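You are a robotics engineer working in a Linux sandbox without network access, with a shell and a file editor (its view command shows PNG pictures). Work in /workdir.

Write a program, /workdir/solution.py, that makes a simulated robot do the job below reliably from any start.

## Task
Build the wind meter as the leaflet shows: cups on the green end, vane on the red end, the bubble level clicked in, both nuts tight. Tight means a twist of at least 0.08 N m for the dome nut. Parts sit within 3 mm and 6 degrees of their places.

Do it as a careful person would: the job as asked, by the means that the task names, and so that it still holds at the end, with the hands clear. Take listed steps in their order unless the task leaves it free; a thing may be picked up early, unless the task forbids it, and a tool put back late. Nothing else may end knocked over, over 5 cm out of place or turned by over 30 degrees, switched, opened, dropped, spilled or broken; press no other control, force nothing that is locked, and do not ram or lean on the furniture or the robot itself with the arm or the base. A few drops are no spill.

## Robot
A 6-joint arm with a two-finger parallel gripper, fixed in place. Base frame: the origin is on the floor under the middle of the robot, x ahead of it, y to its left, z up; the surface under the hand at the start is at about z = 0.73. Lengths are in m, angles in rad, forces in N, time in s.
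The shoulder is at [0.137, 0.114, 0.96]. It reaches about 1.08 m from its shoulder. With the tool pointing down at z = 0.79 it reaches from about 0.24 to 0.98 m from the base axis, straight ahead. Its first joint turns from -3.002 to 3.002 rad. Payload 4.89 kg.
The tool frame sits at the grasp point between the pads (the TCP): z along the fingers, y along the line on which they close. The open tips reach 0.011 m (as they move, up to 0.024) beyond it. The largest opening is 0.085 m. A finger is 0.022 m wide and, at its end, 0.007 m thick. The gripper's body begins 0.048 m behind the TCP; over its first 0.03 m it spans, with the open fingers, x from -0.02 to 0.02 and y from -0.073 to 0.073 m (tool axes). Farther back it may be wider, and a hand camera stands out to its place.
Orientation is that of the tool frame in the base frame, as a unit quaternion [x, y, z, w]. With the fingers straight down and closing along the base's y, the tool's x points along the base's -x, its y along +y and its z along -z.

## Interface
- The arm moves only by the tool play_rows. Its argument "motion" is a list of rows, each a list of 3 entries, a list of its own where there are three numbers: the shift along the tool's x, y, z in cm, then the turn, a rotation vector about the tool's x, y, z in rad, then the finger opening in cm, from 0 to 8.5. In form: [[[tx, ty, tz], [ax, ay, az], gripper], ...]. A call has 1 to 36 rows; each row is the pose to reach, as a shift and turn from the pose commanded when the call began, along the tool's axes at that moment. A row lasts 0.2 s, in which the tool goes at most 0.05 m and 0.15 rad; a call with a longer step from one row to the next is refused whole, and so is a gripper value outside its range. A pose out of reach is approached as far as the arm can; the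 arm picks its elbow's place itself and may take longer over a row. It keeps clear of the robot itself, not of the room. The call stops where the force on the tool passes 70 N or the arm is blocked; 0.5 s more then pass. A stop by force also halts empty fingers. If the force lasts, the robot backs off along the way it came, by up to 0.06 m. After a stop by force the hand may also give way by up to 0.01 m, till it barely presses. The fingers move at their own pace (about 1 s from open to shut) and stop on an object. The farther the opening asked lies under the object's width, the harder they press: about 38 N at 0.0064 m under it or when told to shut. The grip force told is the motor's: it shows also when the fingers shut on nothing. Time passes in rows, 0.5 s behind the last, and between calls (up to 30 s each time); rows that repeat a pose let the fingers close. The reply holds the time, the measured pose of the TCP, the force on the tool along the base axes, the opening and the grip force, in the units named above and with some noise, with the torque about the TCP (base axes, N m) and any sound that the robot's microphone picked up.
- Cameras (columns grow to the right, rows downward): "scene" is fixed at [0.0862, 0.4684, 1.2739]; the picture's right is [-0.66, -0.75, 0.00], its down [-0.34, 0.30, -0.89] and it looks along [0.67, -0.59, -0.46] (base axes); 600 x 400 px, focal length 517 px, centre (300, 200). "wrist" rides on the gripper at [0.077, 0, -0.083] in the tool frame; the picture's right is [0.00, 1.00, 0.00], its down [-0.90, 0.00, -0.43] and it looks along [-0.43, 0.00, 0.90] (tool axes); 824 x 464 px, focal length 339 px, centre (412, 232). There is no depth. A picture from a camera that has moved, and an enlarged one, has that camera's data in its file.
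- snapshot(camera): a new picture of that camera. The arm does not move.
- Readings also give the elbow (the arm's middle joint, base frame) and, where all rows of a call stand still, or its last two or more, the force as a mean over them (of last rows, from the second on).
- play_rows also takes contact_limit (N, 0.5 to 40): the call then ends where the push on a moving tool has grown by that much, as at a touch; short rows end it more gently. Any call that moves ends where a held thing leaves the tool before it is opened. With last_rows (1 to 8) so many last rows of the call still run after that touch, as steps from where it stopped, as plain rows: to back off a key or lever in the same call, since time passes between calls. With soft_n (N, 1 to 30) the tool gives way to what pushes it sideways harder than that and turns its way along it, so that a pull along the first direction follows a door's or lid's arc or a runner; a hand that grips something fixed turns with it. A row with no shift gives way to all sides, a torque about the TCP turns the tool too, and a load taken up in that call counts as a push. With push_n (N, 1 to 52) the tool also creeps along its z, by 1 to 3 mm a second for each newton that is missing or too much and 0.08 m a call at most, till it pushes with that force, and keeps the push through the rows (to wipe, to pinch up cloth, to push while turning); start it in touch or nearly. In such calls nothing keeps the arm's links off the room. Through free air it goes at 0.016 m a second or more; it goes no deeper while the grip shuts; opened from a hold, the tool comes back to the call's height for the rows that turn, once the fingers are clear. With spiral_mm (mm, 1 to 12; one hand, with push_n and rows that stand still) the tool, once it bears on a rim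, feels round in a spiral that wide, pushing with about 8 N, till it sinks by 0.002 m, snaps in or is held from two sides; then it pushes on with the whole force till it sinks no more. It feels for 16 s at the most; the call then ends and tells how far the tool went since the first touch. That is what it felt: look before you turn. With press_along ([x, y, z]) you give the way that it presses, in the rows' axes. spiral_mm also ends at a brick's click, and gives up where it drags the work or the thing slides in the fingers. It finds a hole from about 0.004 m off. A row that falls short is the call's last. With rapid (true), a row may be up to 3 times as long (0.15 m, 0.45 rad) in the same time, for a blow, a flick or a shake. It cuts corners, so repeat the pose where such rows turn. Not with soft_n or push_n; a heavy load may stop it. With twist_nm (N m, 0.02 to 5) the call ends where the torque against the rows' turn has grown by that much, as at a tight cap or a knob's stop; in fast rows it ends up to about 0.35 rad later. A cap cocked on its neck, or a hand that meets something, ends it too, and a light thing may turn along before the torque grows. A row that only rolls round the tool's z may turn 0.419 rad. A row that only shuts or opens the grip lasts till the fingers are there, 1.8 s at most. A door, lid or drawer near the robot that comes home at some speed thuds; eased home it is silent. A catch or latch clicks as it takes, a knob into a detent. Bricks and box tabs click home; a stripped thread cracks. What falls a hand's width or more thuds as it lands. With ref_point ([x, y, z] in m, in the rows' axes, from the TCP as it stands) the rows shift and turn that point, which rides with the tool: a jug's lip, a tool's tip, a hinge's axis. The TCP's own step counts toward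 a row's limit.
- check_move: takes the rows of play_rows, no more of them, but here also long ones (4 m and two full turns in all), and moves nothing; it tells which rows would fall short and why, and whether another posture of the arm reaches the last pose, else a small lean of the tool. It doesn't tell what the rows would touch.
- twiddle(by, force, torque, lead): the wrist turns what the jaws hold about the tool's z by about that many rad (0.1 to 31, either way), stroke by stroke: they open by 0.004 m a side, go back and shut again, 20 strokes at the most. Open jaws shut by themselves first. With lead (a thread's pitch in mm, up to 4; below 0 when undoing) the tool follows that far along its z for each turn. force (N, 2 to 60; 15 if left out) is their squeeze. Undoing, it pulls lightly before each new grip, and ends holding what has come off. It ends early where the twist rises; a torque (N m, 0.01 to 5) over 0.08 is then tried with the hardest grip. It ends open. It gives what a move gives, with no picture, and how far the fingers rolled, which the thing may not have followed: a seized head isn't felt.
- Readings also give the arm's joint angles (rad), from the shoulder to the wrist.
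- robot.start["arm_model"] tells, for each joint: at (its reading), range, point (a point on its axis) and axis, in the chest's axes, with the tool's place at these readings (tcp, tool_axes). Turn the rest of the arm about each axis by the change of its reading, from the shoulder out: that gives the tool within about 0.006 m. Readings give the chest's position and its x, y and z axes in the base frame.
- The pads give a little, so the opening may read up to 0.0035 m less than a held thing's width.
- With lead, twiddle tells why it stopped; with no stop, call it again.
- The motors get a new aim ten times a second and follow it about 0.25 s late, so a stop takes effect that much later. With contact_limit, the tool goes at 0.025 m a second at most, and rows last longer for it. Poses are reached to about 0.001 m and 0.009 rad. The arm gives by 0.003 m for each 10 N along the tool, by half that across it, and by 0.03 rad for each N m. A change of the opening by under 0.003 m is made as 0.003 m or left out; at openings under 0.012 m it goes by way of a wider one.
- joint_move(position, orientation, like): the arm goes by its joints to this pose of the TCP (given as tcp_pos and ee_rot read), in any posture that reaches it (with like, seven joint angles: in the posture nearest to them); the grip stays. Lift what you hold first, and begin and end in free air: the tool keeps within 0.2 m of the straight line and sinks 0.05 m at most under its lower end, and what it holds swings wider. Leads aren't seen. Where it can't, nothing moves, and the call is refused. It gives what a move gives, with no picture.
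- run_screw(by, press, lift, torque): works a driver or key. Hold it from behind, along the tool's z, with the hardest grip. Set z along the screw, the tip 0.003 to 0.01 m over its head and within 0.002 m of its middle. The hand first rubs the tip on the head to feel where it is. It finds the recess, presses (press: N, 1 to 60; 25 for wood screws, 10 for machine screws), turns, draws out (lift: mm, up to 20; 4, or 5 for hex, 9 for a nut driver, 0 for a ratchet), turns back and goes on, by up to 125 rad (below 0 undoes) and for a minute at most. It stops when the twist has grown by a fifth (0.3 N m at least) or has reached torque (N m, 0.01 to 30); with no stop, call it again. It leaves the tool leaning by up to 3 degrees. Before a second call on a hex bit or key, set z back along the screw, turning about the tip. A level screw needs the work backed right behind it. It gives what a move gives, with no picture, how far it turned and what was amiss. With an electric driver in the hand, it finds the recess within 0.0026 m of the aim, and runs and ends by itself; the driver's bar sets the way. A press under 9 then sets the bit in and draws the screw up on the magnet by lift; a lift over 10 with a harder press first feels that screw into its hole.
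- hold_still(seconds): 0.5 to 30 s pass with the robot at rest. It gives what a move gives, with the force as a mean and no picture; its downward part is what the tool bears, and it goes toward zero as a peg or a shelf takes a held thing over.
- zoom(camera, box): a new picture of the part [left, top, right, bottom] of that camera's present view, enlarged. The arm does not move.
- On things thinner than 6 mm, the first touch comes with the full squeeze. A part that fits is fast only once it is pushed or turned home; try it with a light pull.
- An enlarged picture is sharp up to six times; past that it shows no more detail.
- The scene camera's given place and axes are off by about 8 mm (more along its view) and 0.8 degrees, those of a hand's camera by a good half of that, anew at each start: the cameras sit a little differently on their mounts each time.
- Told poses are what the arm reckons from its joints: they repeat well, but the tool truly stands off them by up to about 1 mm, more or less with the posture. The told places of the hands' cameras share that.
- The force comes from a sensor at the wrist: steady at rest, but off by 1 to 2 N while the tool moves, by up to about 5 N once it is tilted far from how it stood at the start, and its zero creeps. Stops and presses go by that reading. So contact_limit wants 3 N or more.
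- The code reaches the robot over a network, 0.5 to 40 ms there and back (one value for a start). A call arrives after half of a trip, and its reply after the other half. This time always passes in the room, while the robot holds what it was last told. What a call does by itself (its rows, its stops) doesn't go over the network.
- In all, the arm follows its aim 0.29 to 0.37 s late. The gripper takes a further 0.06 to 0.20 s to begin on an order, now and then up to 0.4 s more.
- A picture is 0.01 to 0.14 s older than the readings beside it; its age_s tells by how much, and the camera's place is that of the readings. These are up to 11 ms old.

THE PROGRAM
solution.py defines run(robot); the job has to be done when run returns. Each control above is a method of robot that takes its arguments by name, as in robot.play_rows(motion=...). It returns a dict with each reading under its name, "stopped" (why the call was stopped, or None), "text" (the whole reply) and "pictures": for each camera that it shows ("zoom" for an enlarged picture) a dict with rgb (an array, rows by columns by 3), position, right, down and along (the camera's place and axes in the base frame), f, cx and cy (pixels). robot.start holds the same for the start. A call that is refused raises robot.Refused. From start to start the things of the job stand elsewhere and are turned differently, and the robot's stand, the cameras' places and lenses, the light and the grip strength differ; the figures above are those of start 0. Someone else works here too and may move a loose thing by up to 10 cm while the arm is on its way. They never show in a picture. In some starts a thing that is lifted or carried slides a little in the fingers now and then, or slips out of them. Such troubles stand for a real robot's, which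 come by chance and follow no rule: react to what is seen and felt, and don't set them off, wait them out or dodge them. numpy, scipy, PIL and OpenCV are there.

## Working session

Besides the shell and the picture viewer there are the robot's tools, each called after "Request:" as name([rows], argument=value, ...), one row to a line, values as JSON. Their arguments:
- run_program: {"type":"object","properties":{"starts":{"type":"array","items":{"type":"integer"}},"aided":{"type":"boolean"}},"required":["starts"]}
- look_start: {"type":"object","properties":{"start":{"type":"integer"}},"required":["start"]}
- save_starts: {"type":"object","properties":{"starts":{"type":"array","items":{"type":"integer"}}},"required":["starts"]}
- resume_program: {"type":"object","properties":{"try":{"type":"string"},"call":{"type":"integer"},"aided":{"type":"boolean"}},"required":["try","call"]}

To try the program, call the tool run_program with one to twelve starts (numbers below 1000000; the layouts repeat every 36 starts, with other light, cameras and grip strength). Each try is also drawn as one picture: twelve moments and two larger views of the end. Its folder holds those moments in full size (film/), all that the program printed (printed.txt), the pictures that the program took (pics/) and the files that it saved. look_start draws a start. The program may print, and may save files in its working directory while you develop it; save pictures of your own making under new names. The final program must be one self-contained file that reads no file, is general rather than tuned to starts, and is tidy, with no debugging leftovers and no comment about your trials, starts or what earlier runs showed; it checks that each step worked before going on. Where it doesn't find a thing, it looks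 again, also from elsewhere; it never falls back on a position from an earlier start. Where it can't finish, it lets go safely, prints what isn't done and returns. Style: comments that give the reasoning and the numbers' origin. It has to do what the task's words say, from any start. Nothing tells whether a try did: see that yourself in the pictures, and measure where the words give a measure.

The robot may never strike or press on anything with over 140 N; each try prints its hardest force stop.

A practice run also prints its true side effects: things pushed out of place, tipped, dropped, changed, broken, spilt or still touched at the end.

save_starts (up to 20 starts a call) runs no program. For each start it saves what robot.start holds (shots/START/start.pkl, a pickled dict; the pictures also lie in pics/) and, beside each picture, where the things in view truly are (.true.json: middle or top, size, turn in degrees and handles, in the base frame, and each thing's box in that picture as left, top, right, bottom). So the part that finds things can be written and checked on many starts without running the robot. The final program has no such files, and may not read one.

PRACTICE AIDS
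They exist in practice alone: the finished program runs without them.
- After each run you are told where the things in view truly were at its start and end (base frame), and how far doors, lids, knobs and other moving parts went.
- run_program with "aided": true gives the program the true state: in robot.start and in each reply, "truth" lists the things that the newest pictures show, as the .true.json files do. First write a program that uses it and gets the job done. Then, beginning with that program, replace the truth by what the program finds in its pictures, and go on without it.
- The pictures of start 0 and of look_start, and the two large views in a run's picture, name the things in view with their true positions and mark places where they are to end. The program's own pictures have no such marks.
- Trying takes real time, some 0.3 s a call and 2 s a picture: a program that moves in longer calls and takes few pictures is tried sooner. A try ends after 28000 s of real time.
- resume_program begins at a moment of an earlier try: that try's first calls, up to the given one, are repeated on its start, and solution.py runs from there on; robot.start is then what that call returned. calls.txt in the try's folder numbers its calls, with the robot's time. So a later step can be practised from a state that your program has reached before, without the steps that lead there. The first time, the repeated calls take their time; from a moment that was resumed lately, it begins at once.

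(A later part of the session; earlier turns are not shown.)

```bash
cd /workdir/dev; ls; wc -l p*.py d_dev.py e5.py; cat mk.sh; cat p1_geo.py p2_kit.py
```

```text
base.py
d_dev.py
e1.py
e2.py
e3.py
e4.py
e5.py
ed.py
lg.sh
mk.sh
mont.py
old_p7.txt
p1_geo.py
p2_kit.py
p3_see.py
p4_arm.py
p5_find.py
p6_bench.py
p7_hand.py
p8_job.py
t1.py
t10.py
t11.py
t12.py
t13.py
t2.py
t3.py
t4.py
t5.py
t6.py
t7.py
t8.py
t9.py
tl.py
vis0.py
   234 p1_geo.py
   111 p2_kit.py
   199 p3_see.py
   194 p4_arm.py
   278 p5_find.py
   265 p6_bench.py
   215 p7_hand.py
   359 p8_job.py
    72 d_dev.py
    30 e5.py
  1957 total
#!/bin/bash
cd /workdir/dev; cat p[0-9]*.py d_dev.py "$@" > ../solution.py; python -m pyflakes ../solution.py 2>/dev/null | head; python -m py_compile ../solution.py
import copy
import itertools

import cv2
import numpy as np
from scipy.optimize import least_squares
from scipy.spatial import cKDTree
from scipy.spatial.transform import Rotation

MM = 0.001
DEG = np.pi / 180
X, Y, Z = np.eye(3)
SAME = np.eye(4)


class Trouble(Exception):
    """A step did not work out; the text says how."""


# ----------------------------------------------------------------------------------------
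# Poses (4 x 4 matrices)
# ----------------------------------------------------------------------------------------

def length(v):
    return np.linalg.norm(v, axis=-1)


def unit(v):
    return v / np.maximum(length(v), 1e-12)[..., None]


def wrap(angle, period=2 * np.pi):
    return (angle + period / 2) % period - period / 2


def pose(axes=np.eye(3), origin=(0, 0, 0)):
    result = np.eye(4)
    result[:3, :3], result[:3, 3] = axes, origin
    return result


def shift(vector):
    return pose(origin=vector)


def turn(vector):
    return pose(cv2.Rodrigues(np.asarray(vector, float))[0])


def raised(place, height):
    return shift(height * Z) @ place


def turn_vector(place):
    return Rotation.from_matrix(place[:3, :3]).as_rotvec()


def inverse(place):
    return pose(place[:3, :3].T, -place[:3, 3] @ place[:3, :3])


def apply(place, points):
    return np.asarray(points) @ place[:3, :3].T + place[:3, 3]


def heading(vector):
    return np.arctan2(vector[1], vector[0])


def level_way(angle):
    return np.array([np.cos(angle), np.sin(angle), 0])


def blend(first, last, share):
    """The pose that share of the way from first to last."""
    result = first @ turn(share * turn_vector(inverse(first) @ last))
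    result[:3, 3] = first[:3, 3] + share * (last[:3, 3] - first[:3, 3])
    return result


def pointing_down(yaw, lean=0.0):
    """Fingers down and leaning toward yaw, with the camera on the side they lean away from."""
    return turn(yaw * Z) @ turn(-lean * Y) @ pose(np.diag([-1.0, 1, -1]))


# ----------------------------------------------------------------------------------------
# Shapes
# ----------------------------------------------------------------------------------------

def along_lines(starts, ends, spacing):
    """Evenly spread points on straight lines, with each line's direction."""
    starts, ends = np.asarray(starts, float), np.asarray(ends, float)
    counts = np.ceil(length(ends - starts) / spacing).astype(int)
    line = np.repeat(np.arange(len(counts)), counts)
    share = np.concatenate([(np.arange(n) + 0.5) / max(n, 1) for n in counts])
    return starts[line] + share[:, None] * (ends - starts)[line], unit(ends - starts)[line]


def along_circle(radius, height, spacing):
    angle = np.linspace(0, 2 * np.pi, max(8, int(2 * np.pi * radius / spacing)), endpoint=False)
    cos, sin = np.cos(angle), np.sin(angle)
    return np.c_[radius * cos, radius * sin, height + 0 * cos], np.c_[-sin, cos, 0 * cos]


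def joined(pairs):
    return tuple(np.concatenate(column) for column in zip(*pairs))


class Solid:
    """An outline (mm, anticlockwise) spun about z or, given a thickness, drawn out along y."""

    GRID = 0.1 * MM

    def __init__(self, outline, thickness=None, place=SAME, rings=(), squares=()):
        self.outline = np.array(outline, float) * MM
        self.half = thickness and thickness * MM / 2
        self.place = place
        sides = unit(np.roll(self.outline, -1, 0) - self.outline)
        bends = np.arccos(np.clip((sides * np.roll(sides, 1, 0)).sum(1), -1, 1))
        self.corners = self.outline[bends > 25 * DEG]
        # A sharp corner shows all round, as do the given rings (radius, height), which are
        # printed on the solid. A blunt one shows only where it forms the silhouette.
        self.rings = [c for c in self.outline[bends > 55 * DEG] if c[0] > 0] + [np.array(r) * MM for r in rings]
        self.blunt = [(self.outline[k], sides[[k - 1, k]]) for k in np.flatnonzero((bends > 25 * DEG) & (bends <= 55 * DEG))]
        self.squares = squares      # the mouths of sockets
        # The inside is kept as a bitmap, pared by 0.2 mm so that no edge hides itself.
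        self.low = self.outline.min(0) - 5 * self.GRID
        cells = np.round((self.outline - self.low) / self.GRID).astype(np.int32)
        if not self.half:
            cells[self.outline[:, 0] == 0, 0] = 0
        bitmap = cv2.fillPoly(np.zeros(cells.max(0)[::-1] + 6, np.uint8), [cells], 1)
        self.bitmap = cv2.erode(bitmap, np.ones((5, 5))) > 0

    def holds(self, points):
        x, y, z = np.moveaxis(apply(inverse(self.place), points), -1, 0)
        across = x if self.half else np.hypot(x, y)
        rows, columns = self.bitmap.shape
        inside = self.bitmap[np.clip((z - self.low[1]) / self.GRID + 0.5, 0, rows - 1).astype(int),
                             np.clip((across - self.low[0]) / self.GRID + 0.5, 0, columns - 1).astype(int)]
        return inside & (np.abs(y) < self.half - 0.2 * MM) if self.half else inside

    def edges(self, eye, spacing):
        """Points and directions of all lines that may show in a picture taken from eye."""
        flat, way = along_lines(self.outline, np.roll(self.outline, -1, 0), spacing)
        if self.half:
            found = [(np.insert(flat, 1, y, 1), np.insert(way, 1, 0, 1)) for y in (-self.half, self.half)]
            found.append(along_lines(*(np.insert(self.corners, 1, y, 1) for y in (-self.half, self.half)), spacing))
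        else:
            found = [along_circle(*ring, spacing) for ring in self.rings]
            found += [along_lines(s, np.roll(s, -1, 0), spacing) for s in self.squares]
            eye = apply(inverse(self.place), eye)
            found += self.horizons(eye, flat, way)
            for (radius, height), sides in self.blunt:
                points, ways = along_circle(radius, height, spacing)
                facing = [(np.cross(ways, Z) * up - Z * out) * (eye - points) for out, up in sides]
                keep = facing[0].sum(1) * facing[1].sum(1) < 0
                found.append((points[keep], ways[keep]))
        points, ways = joined(found)
        return apply(self.place, points), ways @ self.place[:3, :3].T

    @staticmethod
    def horizons(eye, flat, way):
        """Where the line of sight grazes the spun surface, left and right."""
        (radius, height), (outward, upward) = flat.T, (way[:, 1], -way[:, 0])
        cos = radius - upward * (eye[2] - height) / np.where(outward > 0.01, outward, 1e-9)
        cos /= max(np.hypot(eye[0], eye[1]), 1e-9)
        keep = (np.abs(cos) < 1) & (outward > 0.01)
        found = []
        for side in (-1, 1):
            angle = heading(eye) + side * np.arccos(cos[keep])
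            spoke = np.c_[np.cos(angle), np.sin(angle), 0 * angle]
            points = spoke * radius[keep, None] + Z * height[keep, None]
            normals = spoke * outward[keep, None] + Z * upward[keep, None]
            found.append((points, unit(np.cross(normals, eye - points))))
        return found

    def skin(self, spacing):
        """Points all over the surface."""
        flat = np.r_[self.outline, along_lines(self.outline, np.roll(self.outline, -1, 0), spacing)[0]]
        if self.half:
            cells = np.argwhere(self.bitmap[::round(spacing / self.GRID), ::round(spacing / self.GRID)])
            face = self.low + cells[:, ::-1] * spacing
            layers = np.linspace(-self.half, self.half, int(2 * self.half / spacing) + 2)
            found = [np.insert(flat, 1, y, 1) for y in layers] + [np.insert(face, 1, y, 1) for y in layers[[0, -1]]]
        else:
            found = [along_circle(*ring, spacing)[0] for ring in flat]
        points = apply(self.place, np.concatenate(found))
        return points[np.unique(np.round(points * 2 / spacing), axis=0, return_index=True)[1]]


class Shape:
    """A rigid thing made of solids."""

    def __init__(self, name, *solids, spacing=3 * MM):
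        self.name, self.solids = name, solids
        self.skin = np.concatenate([solid.skin(spacing) for solid in solids])
        self.low, self.high = self.skin.min(0), self.skin.max(0)
        self.middle = (self.low + self.high) / 2
        self.size = length(self.high - self.low)

    def holds(self, points):
        return np.any([solid.holds(points) for solid in self.solids], 0)

    def edges(self, eye, spacing):
        """The edges that the shape does not hide from eye itself."""
        points, ways = joined([solid.edges(eye, spacing) for solid in self.solids])
        steps = np.r_[0, np.geomspace(0.3 * MM, 8 * MM, 14), np.arange(9 * MM, min(self.size, 0.1), 1.2 * MM)]
        hidden = self.holds(points[:, None] + steps[:, None] * unit(eye - points)[:, None]).any(1)
        return points[~hidden], ways[~hidden]


def assembled(name, members):
    """One shape made of several, each with its place."""
    solids = []
    for shape, place in members:
        for solid in map(copy.copy, shape.solids):
            solid.place = place @ solid.place
            solids.append(solid)
    return Shape(name, *solids)


def block(x_from, x_to, z_from, z_to, thickness, place=SAME):
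    return Solid([(x_from, z_from), (x_to, z_from), (x_to, z_to), (x_from, z_to)], thickness, place)


def drum(radius, z_from, z_to, place=SAME):
    return Solid([(0, z_from), (radius, z_from), (radius, z_to), (0, z_to)], place=place)


def arc(radius, z_middle, from_degrees, to_degrees):
    angles = np.linspace(from_degrees, to_degrees, 31) * DEG
    return list(zip(np.round(radius * np.cos(angles), 6), z_middle + radius * np.sin(angles)))


# ----------------------------------------------------------------------------------------
# The kit. Sizes are in mm, measured in enlarged pictures of the hand camera. A round part
# has its origin in the middle of its underside. A part with a peg has it where peg and stem
# cross, with x along the stem and the peg down.
# ----------------------------------------------------------------------------------------

BORE = 3.3                  # radius of every bore; the shafts have 3.0
SOCKET_RADIUS = 13.4 * MM   # from a hub's axis to the middle of a socket
HUB_FACE = 16 * MM          # the face with the sockets
HUB_HEIGHT = 22 * MM
STEM_HALF = 3 * MM          # stems are 6 mm square and rest on the hub's face
PEG_DEPTH = 11 * MM         # how far a peg goes into its socket
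BOWL = np.array([56, 3, 0]) * MM   # middle of a cup's rim
HALF_SPAN = 115 * MM        # from the middle of the cross arm to a shaft
BEAM_TOP = 50 * MM
THREAD_PITCH = 1 * MM       # M6


def sensor(name):
    return Shape(name, Solid([(BORE, 0), (13.5, 0), (13.5, 8.5), (BORE, 8.5)], rings=[(13.5, 6.9)]))


def housing(name, top):
    return Shape(name, Solid([(15, 0), (19, 0), (19, 13), (13.5, 21), (13.5, top - 0.8), (12.7, top),
                              (10.3, top), (9.8, top - 0.6), (9.8, top - 3), (BORE, top - 3),
                              (BORE, 12), (15, 12)], rings=[(10.1, top)]))


def hub(name, sockets):
    """Each socket is given by its direction in degrees and its width."""
    mouths = [apply(turn(angle * DEG * Z) @ shift([SOCKET_RADIUS, 0, HUB_FACE]),
                    np.array([(-1, -1, 0), (1, -1, 0), (1, 1, 0), (-1, 1, 0)]) * (8.6, width, 0) * MM / 2)
              for angle, width in sockets]
    return Shape(name, Solid([(BORE, 0), (21, 0), (21, 15.4), (20.4, 16), (7.5, 16), (7.5, 22), (BORE, 22)],
                             rings=[(20.7, 15.7)], squares=mouths))


def peg(width):
    return Solid([(-2.8, -14.4), (2.8, -14.4), (4, -13.2), (4, 3), (-4, 3), (-4, -13.2)], width)


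def shaft(top, place=SAME):
    return Solid([(0, top - 25), (3, top - 25), (3, top - 2), (2, top), (0, top)], place=place)


LEVEL = Shape("bubble level", Solid([(0, 0), (9.9, 0), (9.9, 11.3), (9.2, 12), (0, 12)],
                                    rings=[(3.95, 12), (3.55, 12), (2.3, 12)]))
SPEED_SENSOR = sensor("speed sensor")
DIRECTION_SENSOR = sensor("direction sensor")
TALL_HOUSING = housing("tall housing", 50)
SHORT_HOUSING = housing("short housing", 28)
SEAL_RINGS = [(7.9, 6), (5.05, 6)]
BEARING = Shape("ball bearing", Solid([(BORE, 0), (9.4, 0), (9.4, 5.6), (8.9, 6), (BORE, 6)], rings=SEAL_RINGS))
CUP_HUB = hub("cup hub", [(0, 8.6), (120, 8.6), (240, 8.6)])
VANE_HUB = hub("vane hub", [(0, 6.6), (180, 11.6)])
NUT = Shape("dome nut", Solid([(3, 0), (12, 0), (12, 10.7)] + arc(13.2, 4.8, 29, 90) + [(0, 12), (3, 12)]))
CUP = Shape("wind cup", peg(8), block(4, 37, -2.8, 2.8, 5.6),
            Solid(arc(20, 0, -90, 0) + arc(18.7, 0, 0, -90), place=shift(BOWL) @ turn(-90 * DEG * X)))
TAIL = Shape("vane tail", peg(11), block(4, 50, -3, 3, 6),
             Solid([(35, -3), (60, -11.3), (98, -11.3), (100, -10.3), (100.7, -8.5), (104.3, 46.5), (103.5, 49),
                    (101, 50.3), (83.5, 50.3), (81.5, 49.5), (35, 3)], 2))
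POINTER = Shape("vane pointer", peg(6), block(4, 26, -3, 3, 6),
                Solid([(0, 26), (4.5, 26), (7, 29.3), (7, 42), (4.5, 51.5), (1.5, 57.7), (0, 57.7)],
                      place=turn(90 * DEG * Y)))

# The cross arm has its origin under the middle of its foot and x toward the red end.
GREEN, RED = shift(-HALF_SPAN * X), shift(HALF_SPAN * X)
SEAT = Solid([(10.5, 50), (12.3, 50), (12.3, 53.8), (10.5, 53.8)])
CROSS_ARM = Shape("cross arm", drum(50, 0, 13), drum(13, 13, 36.5), block(-115, 115, 36.5, 50, 28), SEAT,
                  drum(19.1, 33.5, 50.4, GREEN), drum(3, 50.4, 110.6, GREEN), shaft(135.6, GREEN),
                  drum(19.1, 33.5, 50.4, RED), drum(3, 50.4, 88.6, RED), shaft(113.6, RED))
SHAFT_TIP = Shape("shaft", shaft(0))
LEVEL_SEAT = Shape("seat of the level", SEAT)

# What holds the parts at the start. A rack has its origin on the mat under a socket of its
# rail, with x the way the stems point.
BEARING_STAND = Shape("bearing stand", drum(14.5, 0, 3.5), drum(5.5, 3.5, 11))
CUP_RACK = Shape("cup rack", block(-21, 70, 0, 5, 156), block(-13, 13, 5, 23, 156))
VANE_RACK = Shape("vane rack", block(-21, 78, 0, 5, 110), block(-13, 13, 5, 23, 110))
# An A3 board that leans back by 28 degrees; taking it as steeper errs on the safe side.
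LEAFLET = Shape("leaflet", block(0, 3, 0, 305, 425, turn(25 * DEG * Y)), spacing=8 * MM)
MAT_TOP, TABLE_TOP = 0.738, 0.730
MAT_HALF = np.array([0.18, 0.41])


# ----------------------------------------------------------------------------------------
# The hand, as boxes in the tool frame
# ----------------------------------------------------------------------------------------

PAD_HALF = 11 * MM


def tip_reach(opening):
    """How far the tips stand beyond the TCP. They swing on 57 mm links, from 24 mm to 11 mm."""
    return 11 * MM + 57 * MM * (np.sqrt(1 - (opening / 2 / (57 * MM) - 0.103) ** 2) - 0.767)


def hand_boxes(opening):
    """Lower and upper corners: pad, pad holder, knuckle and links of each finger, then the rest."""
    side, tip = opening / 2 / MM, tip_reach(opening) / MM
    finger = [((-11, side, tip - 38), (11, side + 7, tip)),
              ((-8, side + 7, tip - 38), (8, side + 14, tip - 3)),
              ((-14, side, tip - 58), (14, side + 32, tip - 36)),
              ((-20, min(side, 12 + side / 3), -48), (20, min(side + 48, 73), tip - 50))]
    mirrored = [((a[0], -b[1], a[2]), (b[0], -a[1], b[2])) for a, b in finger]
    rest = [((-20, -73, -95), (20, 73, -48)), ((-40, -42, -190), (40, 42, -92)),
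            ((-56, -20, -128), (-30, 20, -78)), ((38, -16, -128), (100, 16, -80)),
            ((-65, -65, -305), (65, 65, -180))]
    return np.array(finger + mirrored + rest).transpose(1, 0, 2) * MM
```

```bash
cd /workdir/dev; cat p4_arm.py p6_bench.py
```

```text
# ----------------------------------------------------------------------------------------
# The arm and the hand camera
# ----------------------------------------------------------------------------------------

ROW_SHIFT, ROW_TURN, ROWS = 0.045, 0.13, 36     # a little under the limits of play_rows
STIFFNESS = 2.2 / MM    # with which the tool presses, in N for each m that its aim lies deeper


class Arm:
    """Moves by absolute poses, and works out beforehand which of them the arm reaches."""

    def __init__(self, robot):
        self.robot = robot
        model = robot.start["arm_model"]
        real = [k for k, axis in enumerate(model["axis"]) if np.any(axis)]
        self.real, self.limits = real, np.array(model["range"])[real]
        base, shoulder, elbow, wrist, bend, _ = np.array(model["point"])[real]
        sideways, outward = np.array(model["axis"])[real][[1, 4]]
        self.base = base + robot.start["chest position"]
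        self.upper_arm, self.forearm = (length(v - (v @ sideways) * sideways) for v in (elbow - shoulder, wrist - elbow))
        self.side_step = (bend - base) @ sideways
        self.wrist_step = abs((model["tcp"] - bend) @ outward)
        self.hand_length = (model["tcp"] - bend) @ np.array(model["tool_axes"][2])
        self.note(robot.start)
        self.aim = self.place.copy()
        self.opening = min(self.width, 85 * MM)
        self.loaded = False     # whether a part is meant to be between the fingers

    def note(self, reply):
        self.place = pose(Rotation.from_quat(reply["ee_rot"]).as_matrix(), reply["tcp_pos"])
        self.joints = np.array(reply["joint angles"])[self.real]
        self.force = np.array(reply.get("mean force", reply["ft_force"]))
        self.width = reply["grip_width"]
        self.text = reply["text"]
        return reply["stopped"]

    @property
    def flipped(self):
        return self.joints[4] < 0

    @property
    def holding(self):
        return self.width > self.opening + 2 * MM

    def solve(self, place, flipped=False):
        """Joint angles for a pose, elbow up, or None if it is out of easy reach."""
        tool_x, _, tool_z, tcp = place[:3].T
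        centre = tcp - self.hand_length * tool_z - self.base
        if length(centre[:2]) < 0.28:
            return None
        swing = heading(centre) - np.arcsin(self.side_step / length(centre[:2]))
        out, side = level_way(swing), level_way(swing + np.pi / 2)
        bend = np.arccos(np.clip(tool_z @ side, -1, 1)) * (-1 if flipped else 1)
        if abs(np.sin(bend)) < 0.35:    # near this stretch the wrist would spin round
            return None
        pitch = np.arctan2(-(tool_z @ out) / np.sin(bend), -tool_z[2] / np.sin(bend))
        link = np.cos(pitch) * out - np.sin(pitch) * Z
        roll = np.arctan2(tool_x @ np.cross(link, tool_z), -tool_x @ link)
        wrist = centre - self.wrist_step * link
        cos = (((wrist @ out) ** 2 + wrist[2] ** 2 - self.upper_arm ** 2 - self.forearm ** 2)
               / (2 * self.upper_arm * self.forearm))
        if not -1 < cos < np.cos(0.22):     # 5 mm short of the stretched arm
            return None
        elbow = np.arccos(cos)
        shoulder = np.arctan2(wrist @ out, wrist[2]) - np.arctan2(self.forearm * np.sin(elbow),
                                                                 self.upper_arm + self.forearm * cos)
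        middle = self.limits[3].mean()
        joints = np.array([wrap(swing), shoulder, elbow, middle + wrap(shoulder + elbow - pitch - middle), bend, roll])
        return joints if ((joints > self.limits[:, 0] + 0.15) & (joints < self.limits[:, 1] - 0.15)).all() else None

    def forward(self, joints):
        """The tool's pose at these joint angles, and points along the wrist and the forearm."""
        swing, shoulder, elbow, wrist_turn, bend, roll = joints
        out, side = level_way(swing), level_way(swing + np.pi / 2)
        upper, fore = (np.sin(angle) * out + np.cos(angle) * Z for angle in (shoulder, shoulder + elbow))
        end = self.base + self.upper_arm * upper + self.forearm * fore
        wrist = end + self.side_step * side
        pitch = shoulder + elbow - wrist_turn
        link = np.cos(pitch) * out - np.sin(pitch) * Z
        tool_z = np.cos(bend) * side + np.sin(bend) * np.cross(side, link)
        tool_x = -np.cos(roll) * link + np.sin(roll) * np.cross(link, tool_z)
        place = pose(np.array([tool_x, np.cross(tool_z, tool_x), tool_z]).T,
                     wrist + self.wrist_step * link + self.hand_length * tool_z)
        return place, np.array([wrist, (wrist + end) / 2, end, end - 0.08 * fore, end - 0.16 * fore])

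    def bearing(self, point):
        """The yaw in which the hand leans straight away from the shoulder."""
        away = (point - self.base)[:2]
        return heading(away) - np.arcsin(min(1, self.side_step / length(away)))

    def move(self, *places, opening=None, step=ROW_SHIFT, rest=0, **options):
        """Go through the places on straight lines. Gives the reason if the robot stopped."""
        if opening is not None:
            self.opening = float(np.clip(opening, 0, 85 * MM))
        path, last = [], self.aim
        for place in places or [self.aim]:
            between = inverse(last) @ place
            count = int(max(length(between[:3, 3]) / step, length(turn_vector(between)) / ROW_TURN) + 0.999)
            path += [blend(last, place, (k + 1) / max(count, 1)) for k in range(max(count, 1))]
            last = place
        path += [last] * rest
        while path:
            # A call ends before its turn nears half a circle, where rotation vectors jump.
            moves = [inverse(self.aim) @ place for place in path[:ROWS]]
            moves = list(itertools.takewhile(lambda m: length(turn_vector(m)) < 2.8, moves))
            rows = [[(100 * m[:3, 3]).tolist(), turn_vector(m).tolist(), 100 * self.opening] for m in moves]
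            stopped = self.note(self.robot.play_rows(motion=rows, **options))
            if stopped:
                self.aim = self.place.copy() if "measured one" in stopped else self.nearest([self.aim] + path[:len(rows)])
                if self.loaded and "left the tool" in stopped:
                    raise Trouble("the part slipped out of the fingers")
                return stopped
            self.aim, path = path[len(rows) - 1], path[len(rows):]
        return None

    def nearest(self, path):
        """The pose on a path that the tool has got to."""
        fine = [blend(a, b, share) for a, b in zip(path, path[1:]) for share in np.linspace(0, 1, 21)]
        miss = [inverse(place) @ self.place for place in fine]
        best = fine[np.argmin([length(m[:3, 3]) + 0.03 * length(turn_vector(m)) for m in miss])].copy()
        way = unit(path[-1][:3, 3] - path[0][:3, 3])
        best[:3, 3] += way * ((self.place[:3, 3] - best[:3, 3]) @ way)
        return best

    def settle(self, place, close=0.75 * MM):
        """In free air: go to a pose, and take up any drift between this aim and the robot's own.

        The arm takes its aim in steps of 0.9 mm and 9 mrad, so a smaller miss tells nothing.
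        """
        if not np.array_equal(place, self.aim):
            self.move(place, rest=2)
        for _ in range(2):
            miss = inverse(place) @ self.place
            if length(miss[:3, 3]) < close and length(turn_vector(miss)) < close / (80 * MM):
                break
            self.aim = blend(self.aim, self.place, 0.6 if length(miss[:3, 3]) < 2 * MM else 1)
            self.move(place, rest=2)

    def grip(self, opening):
        self.move(opening=opening, rest=2)
        return self.width

    def feel(self, way, limit=4.0, step=1 * MM):
        """Go along a way until the push has grown by limit; True at such a touch.

        A stop takes a third of a second, in which 1 mm rows add about 4 N.
        """
        return self.move(shift(way) @ self.aim, step=step, contact_limit=limit) is not None

    def swing(self, place, joints):
        """Change between the two postures of the wrist, which no straight move can."""
        like = np.zeros(7)
        like[self.real] = joints
        stopped = self.note(self.robot.joint_move(position=place[:3, 3].tolist(), like=like.tolist(),
                                                  orientation=Rotation.from_matrix(place[:3, :3]).as_quat().tolist()))
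        self.aim = self.place.copy()
        return stopped


class Eye:
    """The hand camera. Its true place on the hand is found once, by calibrate."""

    def __init__(self, arm):
        self.arm = arm
        picture = arm.robot.start["pictures"]["wrist"]
        self.mount = inverse(arm.place) @ told_camera(picture)
        self.focal, self.size = picture["f"], np.array(picture["rgb"].shape[1::-1])
        self.correction = SAME

    def zoom(self, box):
        picture = self.arm.robot.zoom(camera="wrist", box=[int(round(edge)) for edge in box])["pictures"]["zoom"]
        return View(picture, self.correction, self.arm.place, self.arm.width)

    def look(self, points, border=6 * MM):
        """An enlarged picture that takes in the points; six times is as sharp as it gets."""
        local = apply(inverse(self.arm.place @ self.mount @ self.correction), np.reshape(points, (-1, 3)))
        pixels = self.size / 2 + self.focal * local[:, :2] / np.maximum(local[:, 2:], 0.02)
        low, high = pixels.min(0), pixels.max(0)
        needed = high - low + 2 * border * self.focal / max(local[:, 2].min(), 0.02)
        half = self.size / 2 * np.clip((needed / self.size).max(), 1 / 6, 1)
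        middle = np.clip((low + high) / 2, half, self.size - half)
        return self.zoom(np.r_[middle - half, middle + half])

    def stand(self, point, distance, hand, off_axis, aside=0.0):
        """The hand, moved to where the camera sees a point off_axis from the tool's z, toward the fingers."""
        ray = unit(np.array([-np.tan(off_axis), np.tan(aside), 1]))
        return shift(point - apply(hand, self.mount[:3, 3] + distance * ray)) @ hand

    def takes_in(self, hand, points):
        """Whether the points lie between the picture's upper edge and the fingertips."""
        x, y, z = (apply(inverse(hand), points) - self.mount[:3, 3]).T
        return ((-x > np.tan(-6 * DEG) * z) & (-x < np.tan(30 * DEG) * z) & (np.abs(y) < 0.9 * z)).all()


# ----------------------------------------------------------------------------------------
# The bench: what stands where, and moves and looks that keep clear of it
# ----------------------------------------------------------------------------------------

WIDE_BERTH = 12 * MM    # kept from all things on the way
LINK_RADIUS = 62 * MM   # of the wrist and the forearm
OPEN = 85 * MM


def is_sideways(hand):
    """A hand that points nearly level is reached with the wrist turned over."""
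    return hand[2, 2] > -0.4


def hand_gap(hand, opening, points):
    """The least distance from the hand to the points, up to 30 mm."""
    low, high = hand_boxes(opening)
    points = apply(inverse(hand), points)
    points = points[((points > low.min(0) - 30 * MM) & (points < high.max(0) + 30 * MM)).all(1), None]
    return length(np.maximum(np.maximum(low - points, points - high), 0)).min(initial=30 * MM)


class Space:
    """The room that some things leave to the hand and to what it holds."""

    def __init__(self, arm, things, held=None):
        self.arm = arm
        self.points = np.concatenate([thing.points for thing in things] + [[(0, 0, -1.0)]])
        self.tree = cKDTree(self.points)
        self.held = None if held is None else held.points[::3]

    def gap(self, hand, opening, flipped=False, floor=MAT_TOP):
        """The least distance to a thing or the floor, up to 30 mm; -1 for a pose out of reach."""
        joints = self.arm.solve(hand, flipped)
        if joints is None:
            return -1.0
        links = self.arm.forward(joints)[1]
        low, high = hand_boxes(opening)
        upward = hand[2, :3]
        gaps = [30 * MM, self.tree.query(links, distance_upper_bound=0.1)[0].min() - LINK_RADIUS,
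                links[:, 2].min() - LINK_RADIUS - MAT_TOP,
                hand[2, 3] + np.minimum(low * upward, high * upward).sum(1).min() - floor]
        gaps.append(hand_gap(hand, opening, self.points))
        if self.held is not None:
            held = apply(hand, self.held)
            gaps += [self.tree.query(held, distance_upper_bound=30 * MM)[0].min(), held[:, 2].min() - floor]
        return min(gaps)

    def hides(self, hand, eye, point):
        """Whether something stands in the line of sight, short of the point's last 25 mm."""
        line = along_lines([eye], [point + 25 * MM * unit(eye - point)], 4 * MM)[0]
        trees = [self.tree] + ([] if self.held is None else [cKDTree(apply(hand, self.held))])
        return any(tree.query(line, distance_upper_bound=0.01)[0].min() < 8 * MM for tree in trees)


class Bench:
    def __init__(self, robot):
        self.arm = Arm(robot)
        self.eye = Eye(self.arm)
        self.things = []
        self.held = None    # a thing whose place is in the tool frame
        self.mat = find_mat([View(robot.start["pictures"]["scene"])])
        self.mat_colour = None

    def all(self, shape):
        return [thing for thing in self.things if thing.shape is shape]

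    def space(self, *spared, loaded=True):
        return Space(self.arm, [t for t in self.things if t not in spared], self.held if loaded else None)

    # Moving

    def lifted(self, place, height, flipped):
        """The pose at a height over a place, drawn in toward the robot as far as the reach asks."""
        inward = unit((self.arm.base - place[:3, 3]) * (1, 1, 0))
        for drawn in np.arange(0, 0.3, 0.01):
            above = shift(max(height - place[2, 3], 0) * Z + drawn * inward) @ place
            if self.arm.solve(above, flipped) is not None:
                return above
        return place

    def route(self, goal, opening):
        """The lowest way to a pose that keeps its berth. The joints turn evenly between its corners."""
        arm, space = self.arm, self.space()
        start, flipped = arm.aim, arm.flipped
        ends = [(place, max(space.gap(place, opening, flipped), 0)) for place in (start, goal)]
        for berth, back, height in itertools.product((WIDE_BERTH, 4 * MM), (0, 0.06), (0, 0.84, 0.88, 0.92, 0.96, 1.0, 1.06)):
            first, last = (place @ shift(-back * Z) for place in (start, goal))
            corners = [first, self.lifted(first, height, flipped), self.lifted(last, height, flipped), last, goal]
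            joints = [arm.joints] + [arm.solve(place, flipped) for place in corners]
            if any(angles is None for angles in joints):
                continue
            path = []
            for first, last in zip(joints, joints[1:]):
                # No part of the hand moves by more than 20 mm from one trial to the next.
                count = int(np.abs(last - first) @ (0.9, 0.9, 0.5, 0.3, 0.25, 0.1) / (20 * MM) + 0.8)
                path += [arm.forward(first + (last - first) * (k + 1) / count)[0] for k in range(count)]
            # Close to its ends the way may be as tight as they are.
            if all(space.gap(place, opening, flipped) >= min(
                    [berth] + [gap - 1.5 * MM + 0.1 * length(place[:3, 3] - end[:3, 3]) for end, gap in ends])
                   for place in path[:-1]):
                return thinned(start, path[:-1] + [goal])
        raise Trouble("there is no free way for the arm")

    def go(self, goal, opening=None, flipped=False):
        arm = self.arm
        if flipped != arm.flipped:
            self.flip(goal, flipped)
        opening = arm.opening if opening is None else opening
        path = self.route(goal, arm.width if self.held else opening)
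        stopped = arm.move(*path, opening=opening, rest=2)
        if stopped:
            raise Trouble(f"the arm was stopped on its way: {stopped}")
        arm.settle(goal, 2 * MM)

    def flip(self, goal, flipped):
        """Turn the wrist over, high above the near side of the mat.

        Only the last joint but one moves, by 50 degrees, through the stretch where it is straight.
        """
        arm = self.arm
        spot = arm.base + 0.62 * level_way(heading(goal[:3, 3] - arm.base)) + 0.06 * Z
        joints = arm.solve(shift(spot) @ pointing_down(arm.bearing(spot)))
        joints[3:] = joints[3] - 45 * DEG, (25 if flipped else -25) * DEG, np.clip(arm.joints[5], -2, 2)
        self.go(arm.forward(joints)[0], flipped=arm.flipped)
        joints[4] *= -1
        stopped = arm.swing(arm.forward(joints)[0], joints)
        if stopped or arm.flipped != flipped:
            raise Trouble(f"the wrist did not turn over: {stopped}")

    # Looking

    def viewpoint(self, spared, points, stands, unlike=(), flipped=False):
        """The first of the stands that is free and sees the points, from a side not yet seen."""
        space, sight, middle = self.space(), self.space(*spared), points.mean(0)
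        for hand in stands:
            eye = apply(hand, self.eye.mount[:3, 3])
            if (all(unit(eye - middle) @ unit(view.eye - middle) < np.cos(22 * DEG) for view in unlike)
                    and self.eye.takes_in(hand, points) and space.gap(hand, self.arm.width, flipped) >= WIDE_BERTH
                    and not sight.hides(hand, eye, middle)):
                return hand
        return None

    def stands(self, point, near, slant, distance, across):
        """Poses for a look at a point; first those near a pose, at the slant and square to across."""
        if is_sideways(near):
            axis = unit(np.cross(Z, near[:3, 2]))
            hands = [turn(yaw * Z) @ turn(dip * axis) @ near
                     for yaw in np.arange(-60, 61, 20) * DEG for dip in np.arange(15, 61, 15) * DEG]
        else:
            hands = [pointing_down(heading(np.cross(near[:3, 1], Z)) + yaw, lean)
                     for yaw in np.arange(-180, 180, 30) * DEG for lean in np.arange(-45, 46, 15) * DEG]
        found = []
        for hand in hands:
            turned = length(turn_vector(inverse(near) @ hand))
            for off_axis, back in itertools.product((0, 11 * DEG, 20 * DEG), (0, 0.03, 0.07, 0.13, 0.2)):
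                stand = self.eye.stand(point, distance + back, hand, off_axis)
                sight = unit(apply(stand, self.eye.mount[:3, 3]) - point)
                found.append((length(stand[:3, 3] - near[:3, 3]) + 0.12 * turned + back
                              + 0.4 * abs(np.arccos(sight[2]) - slant) + abs(sight @ across), stand))
        return [hand for _, hand in sorted(found, key=lambda entry: entry[0])]

    def look_at(self, things, points, near, slant=0.0, unlike=(), across=np.zeros(3), distance=0.15):
        """An enlarged picture of points on the given things, with the wrist in the posture of near."""
        middle, flipped = (points.min(0) + points.max(0)) / 2, is_sideways(near)
        hand = self.viewpoint(things, points, self.stands(middle, near, slant, distance, across), unlike, flipped)
        if hand is None:
            raise Trouble(f"there is no place to look at the {things[0].shape.name} from")
        self.go(hand, flipped=flipped)
        return self.look(points)

    def look(self, points):
        view = self.eye.look(points, 10 * MM)
        view.covers = self.all(CUP_RACK) + self.all(VANE_RACK)
        return view

    def overview(self, slant=0.0):
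        """Six pictures that cover the mat and its verge, each from about 0.38 m."""
        views, size = [], self.eye.size
        yaw = heading(self.mat[:3, 0])
        for forward, sideways in ((-0.1, -0.28), (-0.1, 0), (-0.1, 0.28), (0.11, 0.28), (0.11, 0), (0.11, -0.28)):
            point = apply(self.mat, (forward, sideways, 0))
            stands = (self.eye.stand(point, 0.38, pointing_down(yaw, lean), 12 * DEG)
                      for lean in slant + np.arange(0, 45, 4) * DEG)
            hand = next((hand for hand in stands if self.arm.solve(hand) is not None), None)
            if hand is not None:
                self.go(hand, None if self.held else OPEN)
                # The box leaves out the bottom third, which the fingers fill.
                views.append(self.eye.zoom(np.r_[size * (1 / 6, 0), size * (5 / 6, 2 / 3)]))
        return views

    def plan_of(self, views, covering=()):
        return Plan(views, self.mat, MAT_HALF + 0.11, self.mat_colour, covering)

    def first_survey(self):
        """Find the mat and the cross arm, and square the camera up roughly on the latter."""
        if self.mat is None:
            self.mat = shift(self.arm.place[:3, 3] * (1.4, 1.4, 0) + MAT_TOP * Z) @ turn(heading(self.arm.place[:3, 3]) * Z)
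        for _ in range(3):
            views, guess = self.overview(), self.mat
            self.mat = find_mat(views)
            if self.mat is None:
                raise Trouble("the mat is not in sight")
            if length(self.mat[:3, 3] - guess[:3, 3]) < 0.05 and length(turn_vector(inverse(guess) @ self.mat)) < 0.15:
                break
        self.mat_colour = np.median(np.concatenate([view.rgb[greenish(view.rgb)] for view in views]), 0)
        rough = self.plan_of(views).search(MARKS[CROSS_ARM], 1, ALL_ROUND)[0][1]
        sightings = [[], [], []]
        for view in views:
            if view.shows(apply(rough, CROSS_ARM.skin)).mean() > 0.35:
                place = locate([view], CROSS_ARM, rough, 20 * MM, 4 * DEG)[0]
                place, met = locate([view], CROSS_ARM, place, 4 * MM, 2 * DEG)
                for seen, end in zip(sightings, (GREEN, SAME, RED)):
                    point = apply(place @ end, BEAM_TOP * Z)
                    if met > 0.35 and view.shows(point):
                        seen.append((view, point))
        if any(sightings):
            self.correct(calibrate([seen for seen in sightings if seen], 0.5 * MM)[0], views)
        return views

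    def correct(self, correction, views):
        self.eye.correction = correction
        for view in views:
            view.camera = view.told @ correction

    def calibrate_on(self, bearing, views):
        """Find the camera's true place from looks at a bearing, whose seal shows sharply from all sides."""
        point, seen = apply(bearing.place, 6 * MM * Z), []
        yaw = self.arm.bearing(point)
        for turned, lean, off_axis, aside, distance in (
                (0, 0, 10, 0, 0.24), (0, 25, 0, 0, 0.14), (0, -25, 25, 0, 0.14), (-80, 0, 10, 28, 0.15),
                (-150, -10, 22, 0, 0.14), (-80, 20, 5, -25, 0.16), (80, 20, 5, 25, 0.16), (80, 0, 10, -28, 0.15)):
            stands = (self.eye.stand(point, distance + back, pointing_down(yaw + (turned + veer) * DEG, lean * DEG),
                                     off_axis * DEG, aside * DEG)
                      for back in (0, 0.03, 0.07, 0.12) for veer in (0, 25, -25))
            hand = self.viewpoint([bearing], point[None], stands)
            if hand is None:
                continue
            self.go(hand)
            view = self.eye.look(point, 25 * MM)
            place = locate([view], BEARING, bearing.place, 14 * MM)[0]
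            place = locate([view], BEARING, place, 2.5 * MM)[0]
            place, met = fit([view], BEARING, place, slack(8, 0.01))
            if met > 0.45:
                # Only the line of sight counts, so the point is put back on the known height.
                seen.append((view, view.on_plane(view.project(apply(place, 6 * MM * Z)), point[2])))
        if len(seen) < 5:
            return False
        correction, residue = calibrate([seen], 0.15 * MM)
        print("   calibration", show(correction), round(residue * 1e3, 2))    #DEV
        if residue > 0.5 * MM:
            return False
        self.correct(correction, views)
        return True


def thinned(start, path):
    """Leave out as many of the poses as the length of a row allows."""
    kept = [start]
    for place, following in zip(path, path[1:]):
        step = inverse(kept[-1]) @ following
        bent = unit(place[:3, 3] - kept[-1][:3, 3]) @ unit(following[:3, 3] - place[:3, 3]) < 0.9
        if bent or length(step[:3, 3]) > ROW_SHIFT or length(turn_vector(step)) > ROW_TURN:
            kept.append(place)
    return kept[1:] + path[-1:]
```

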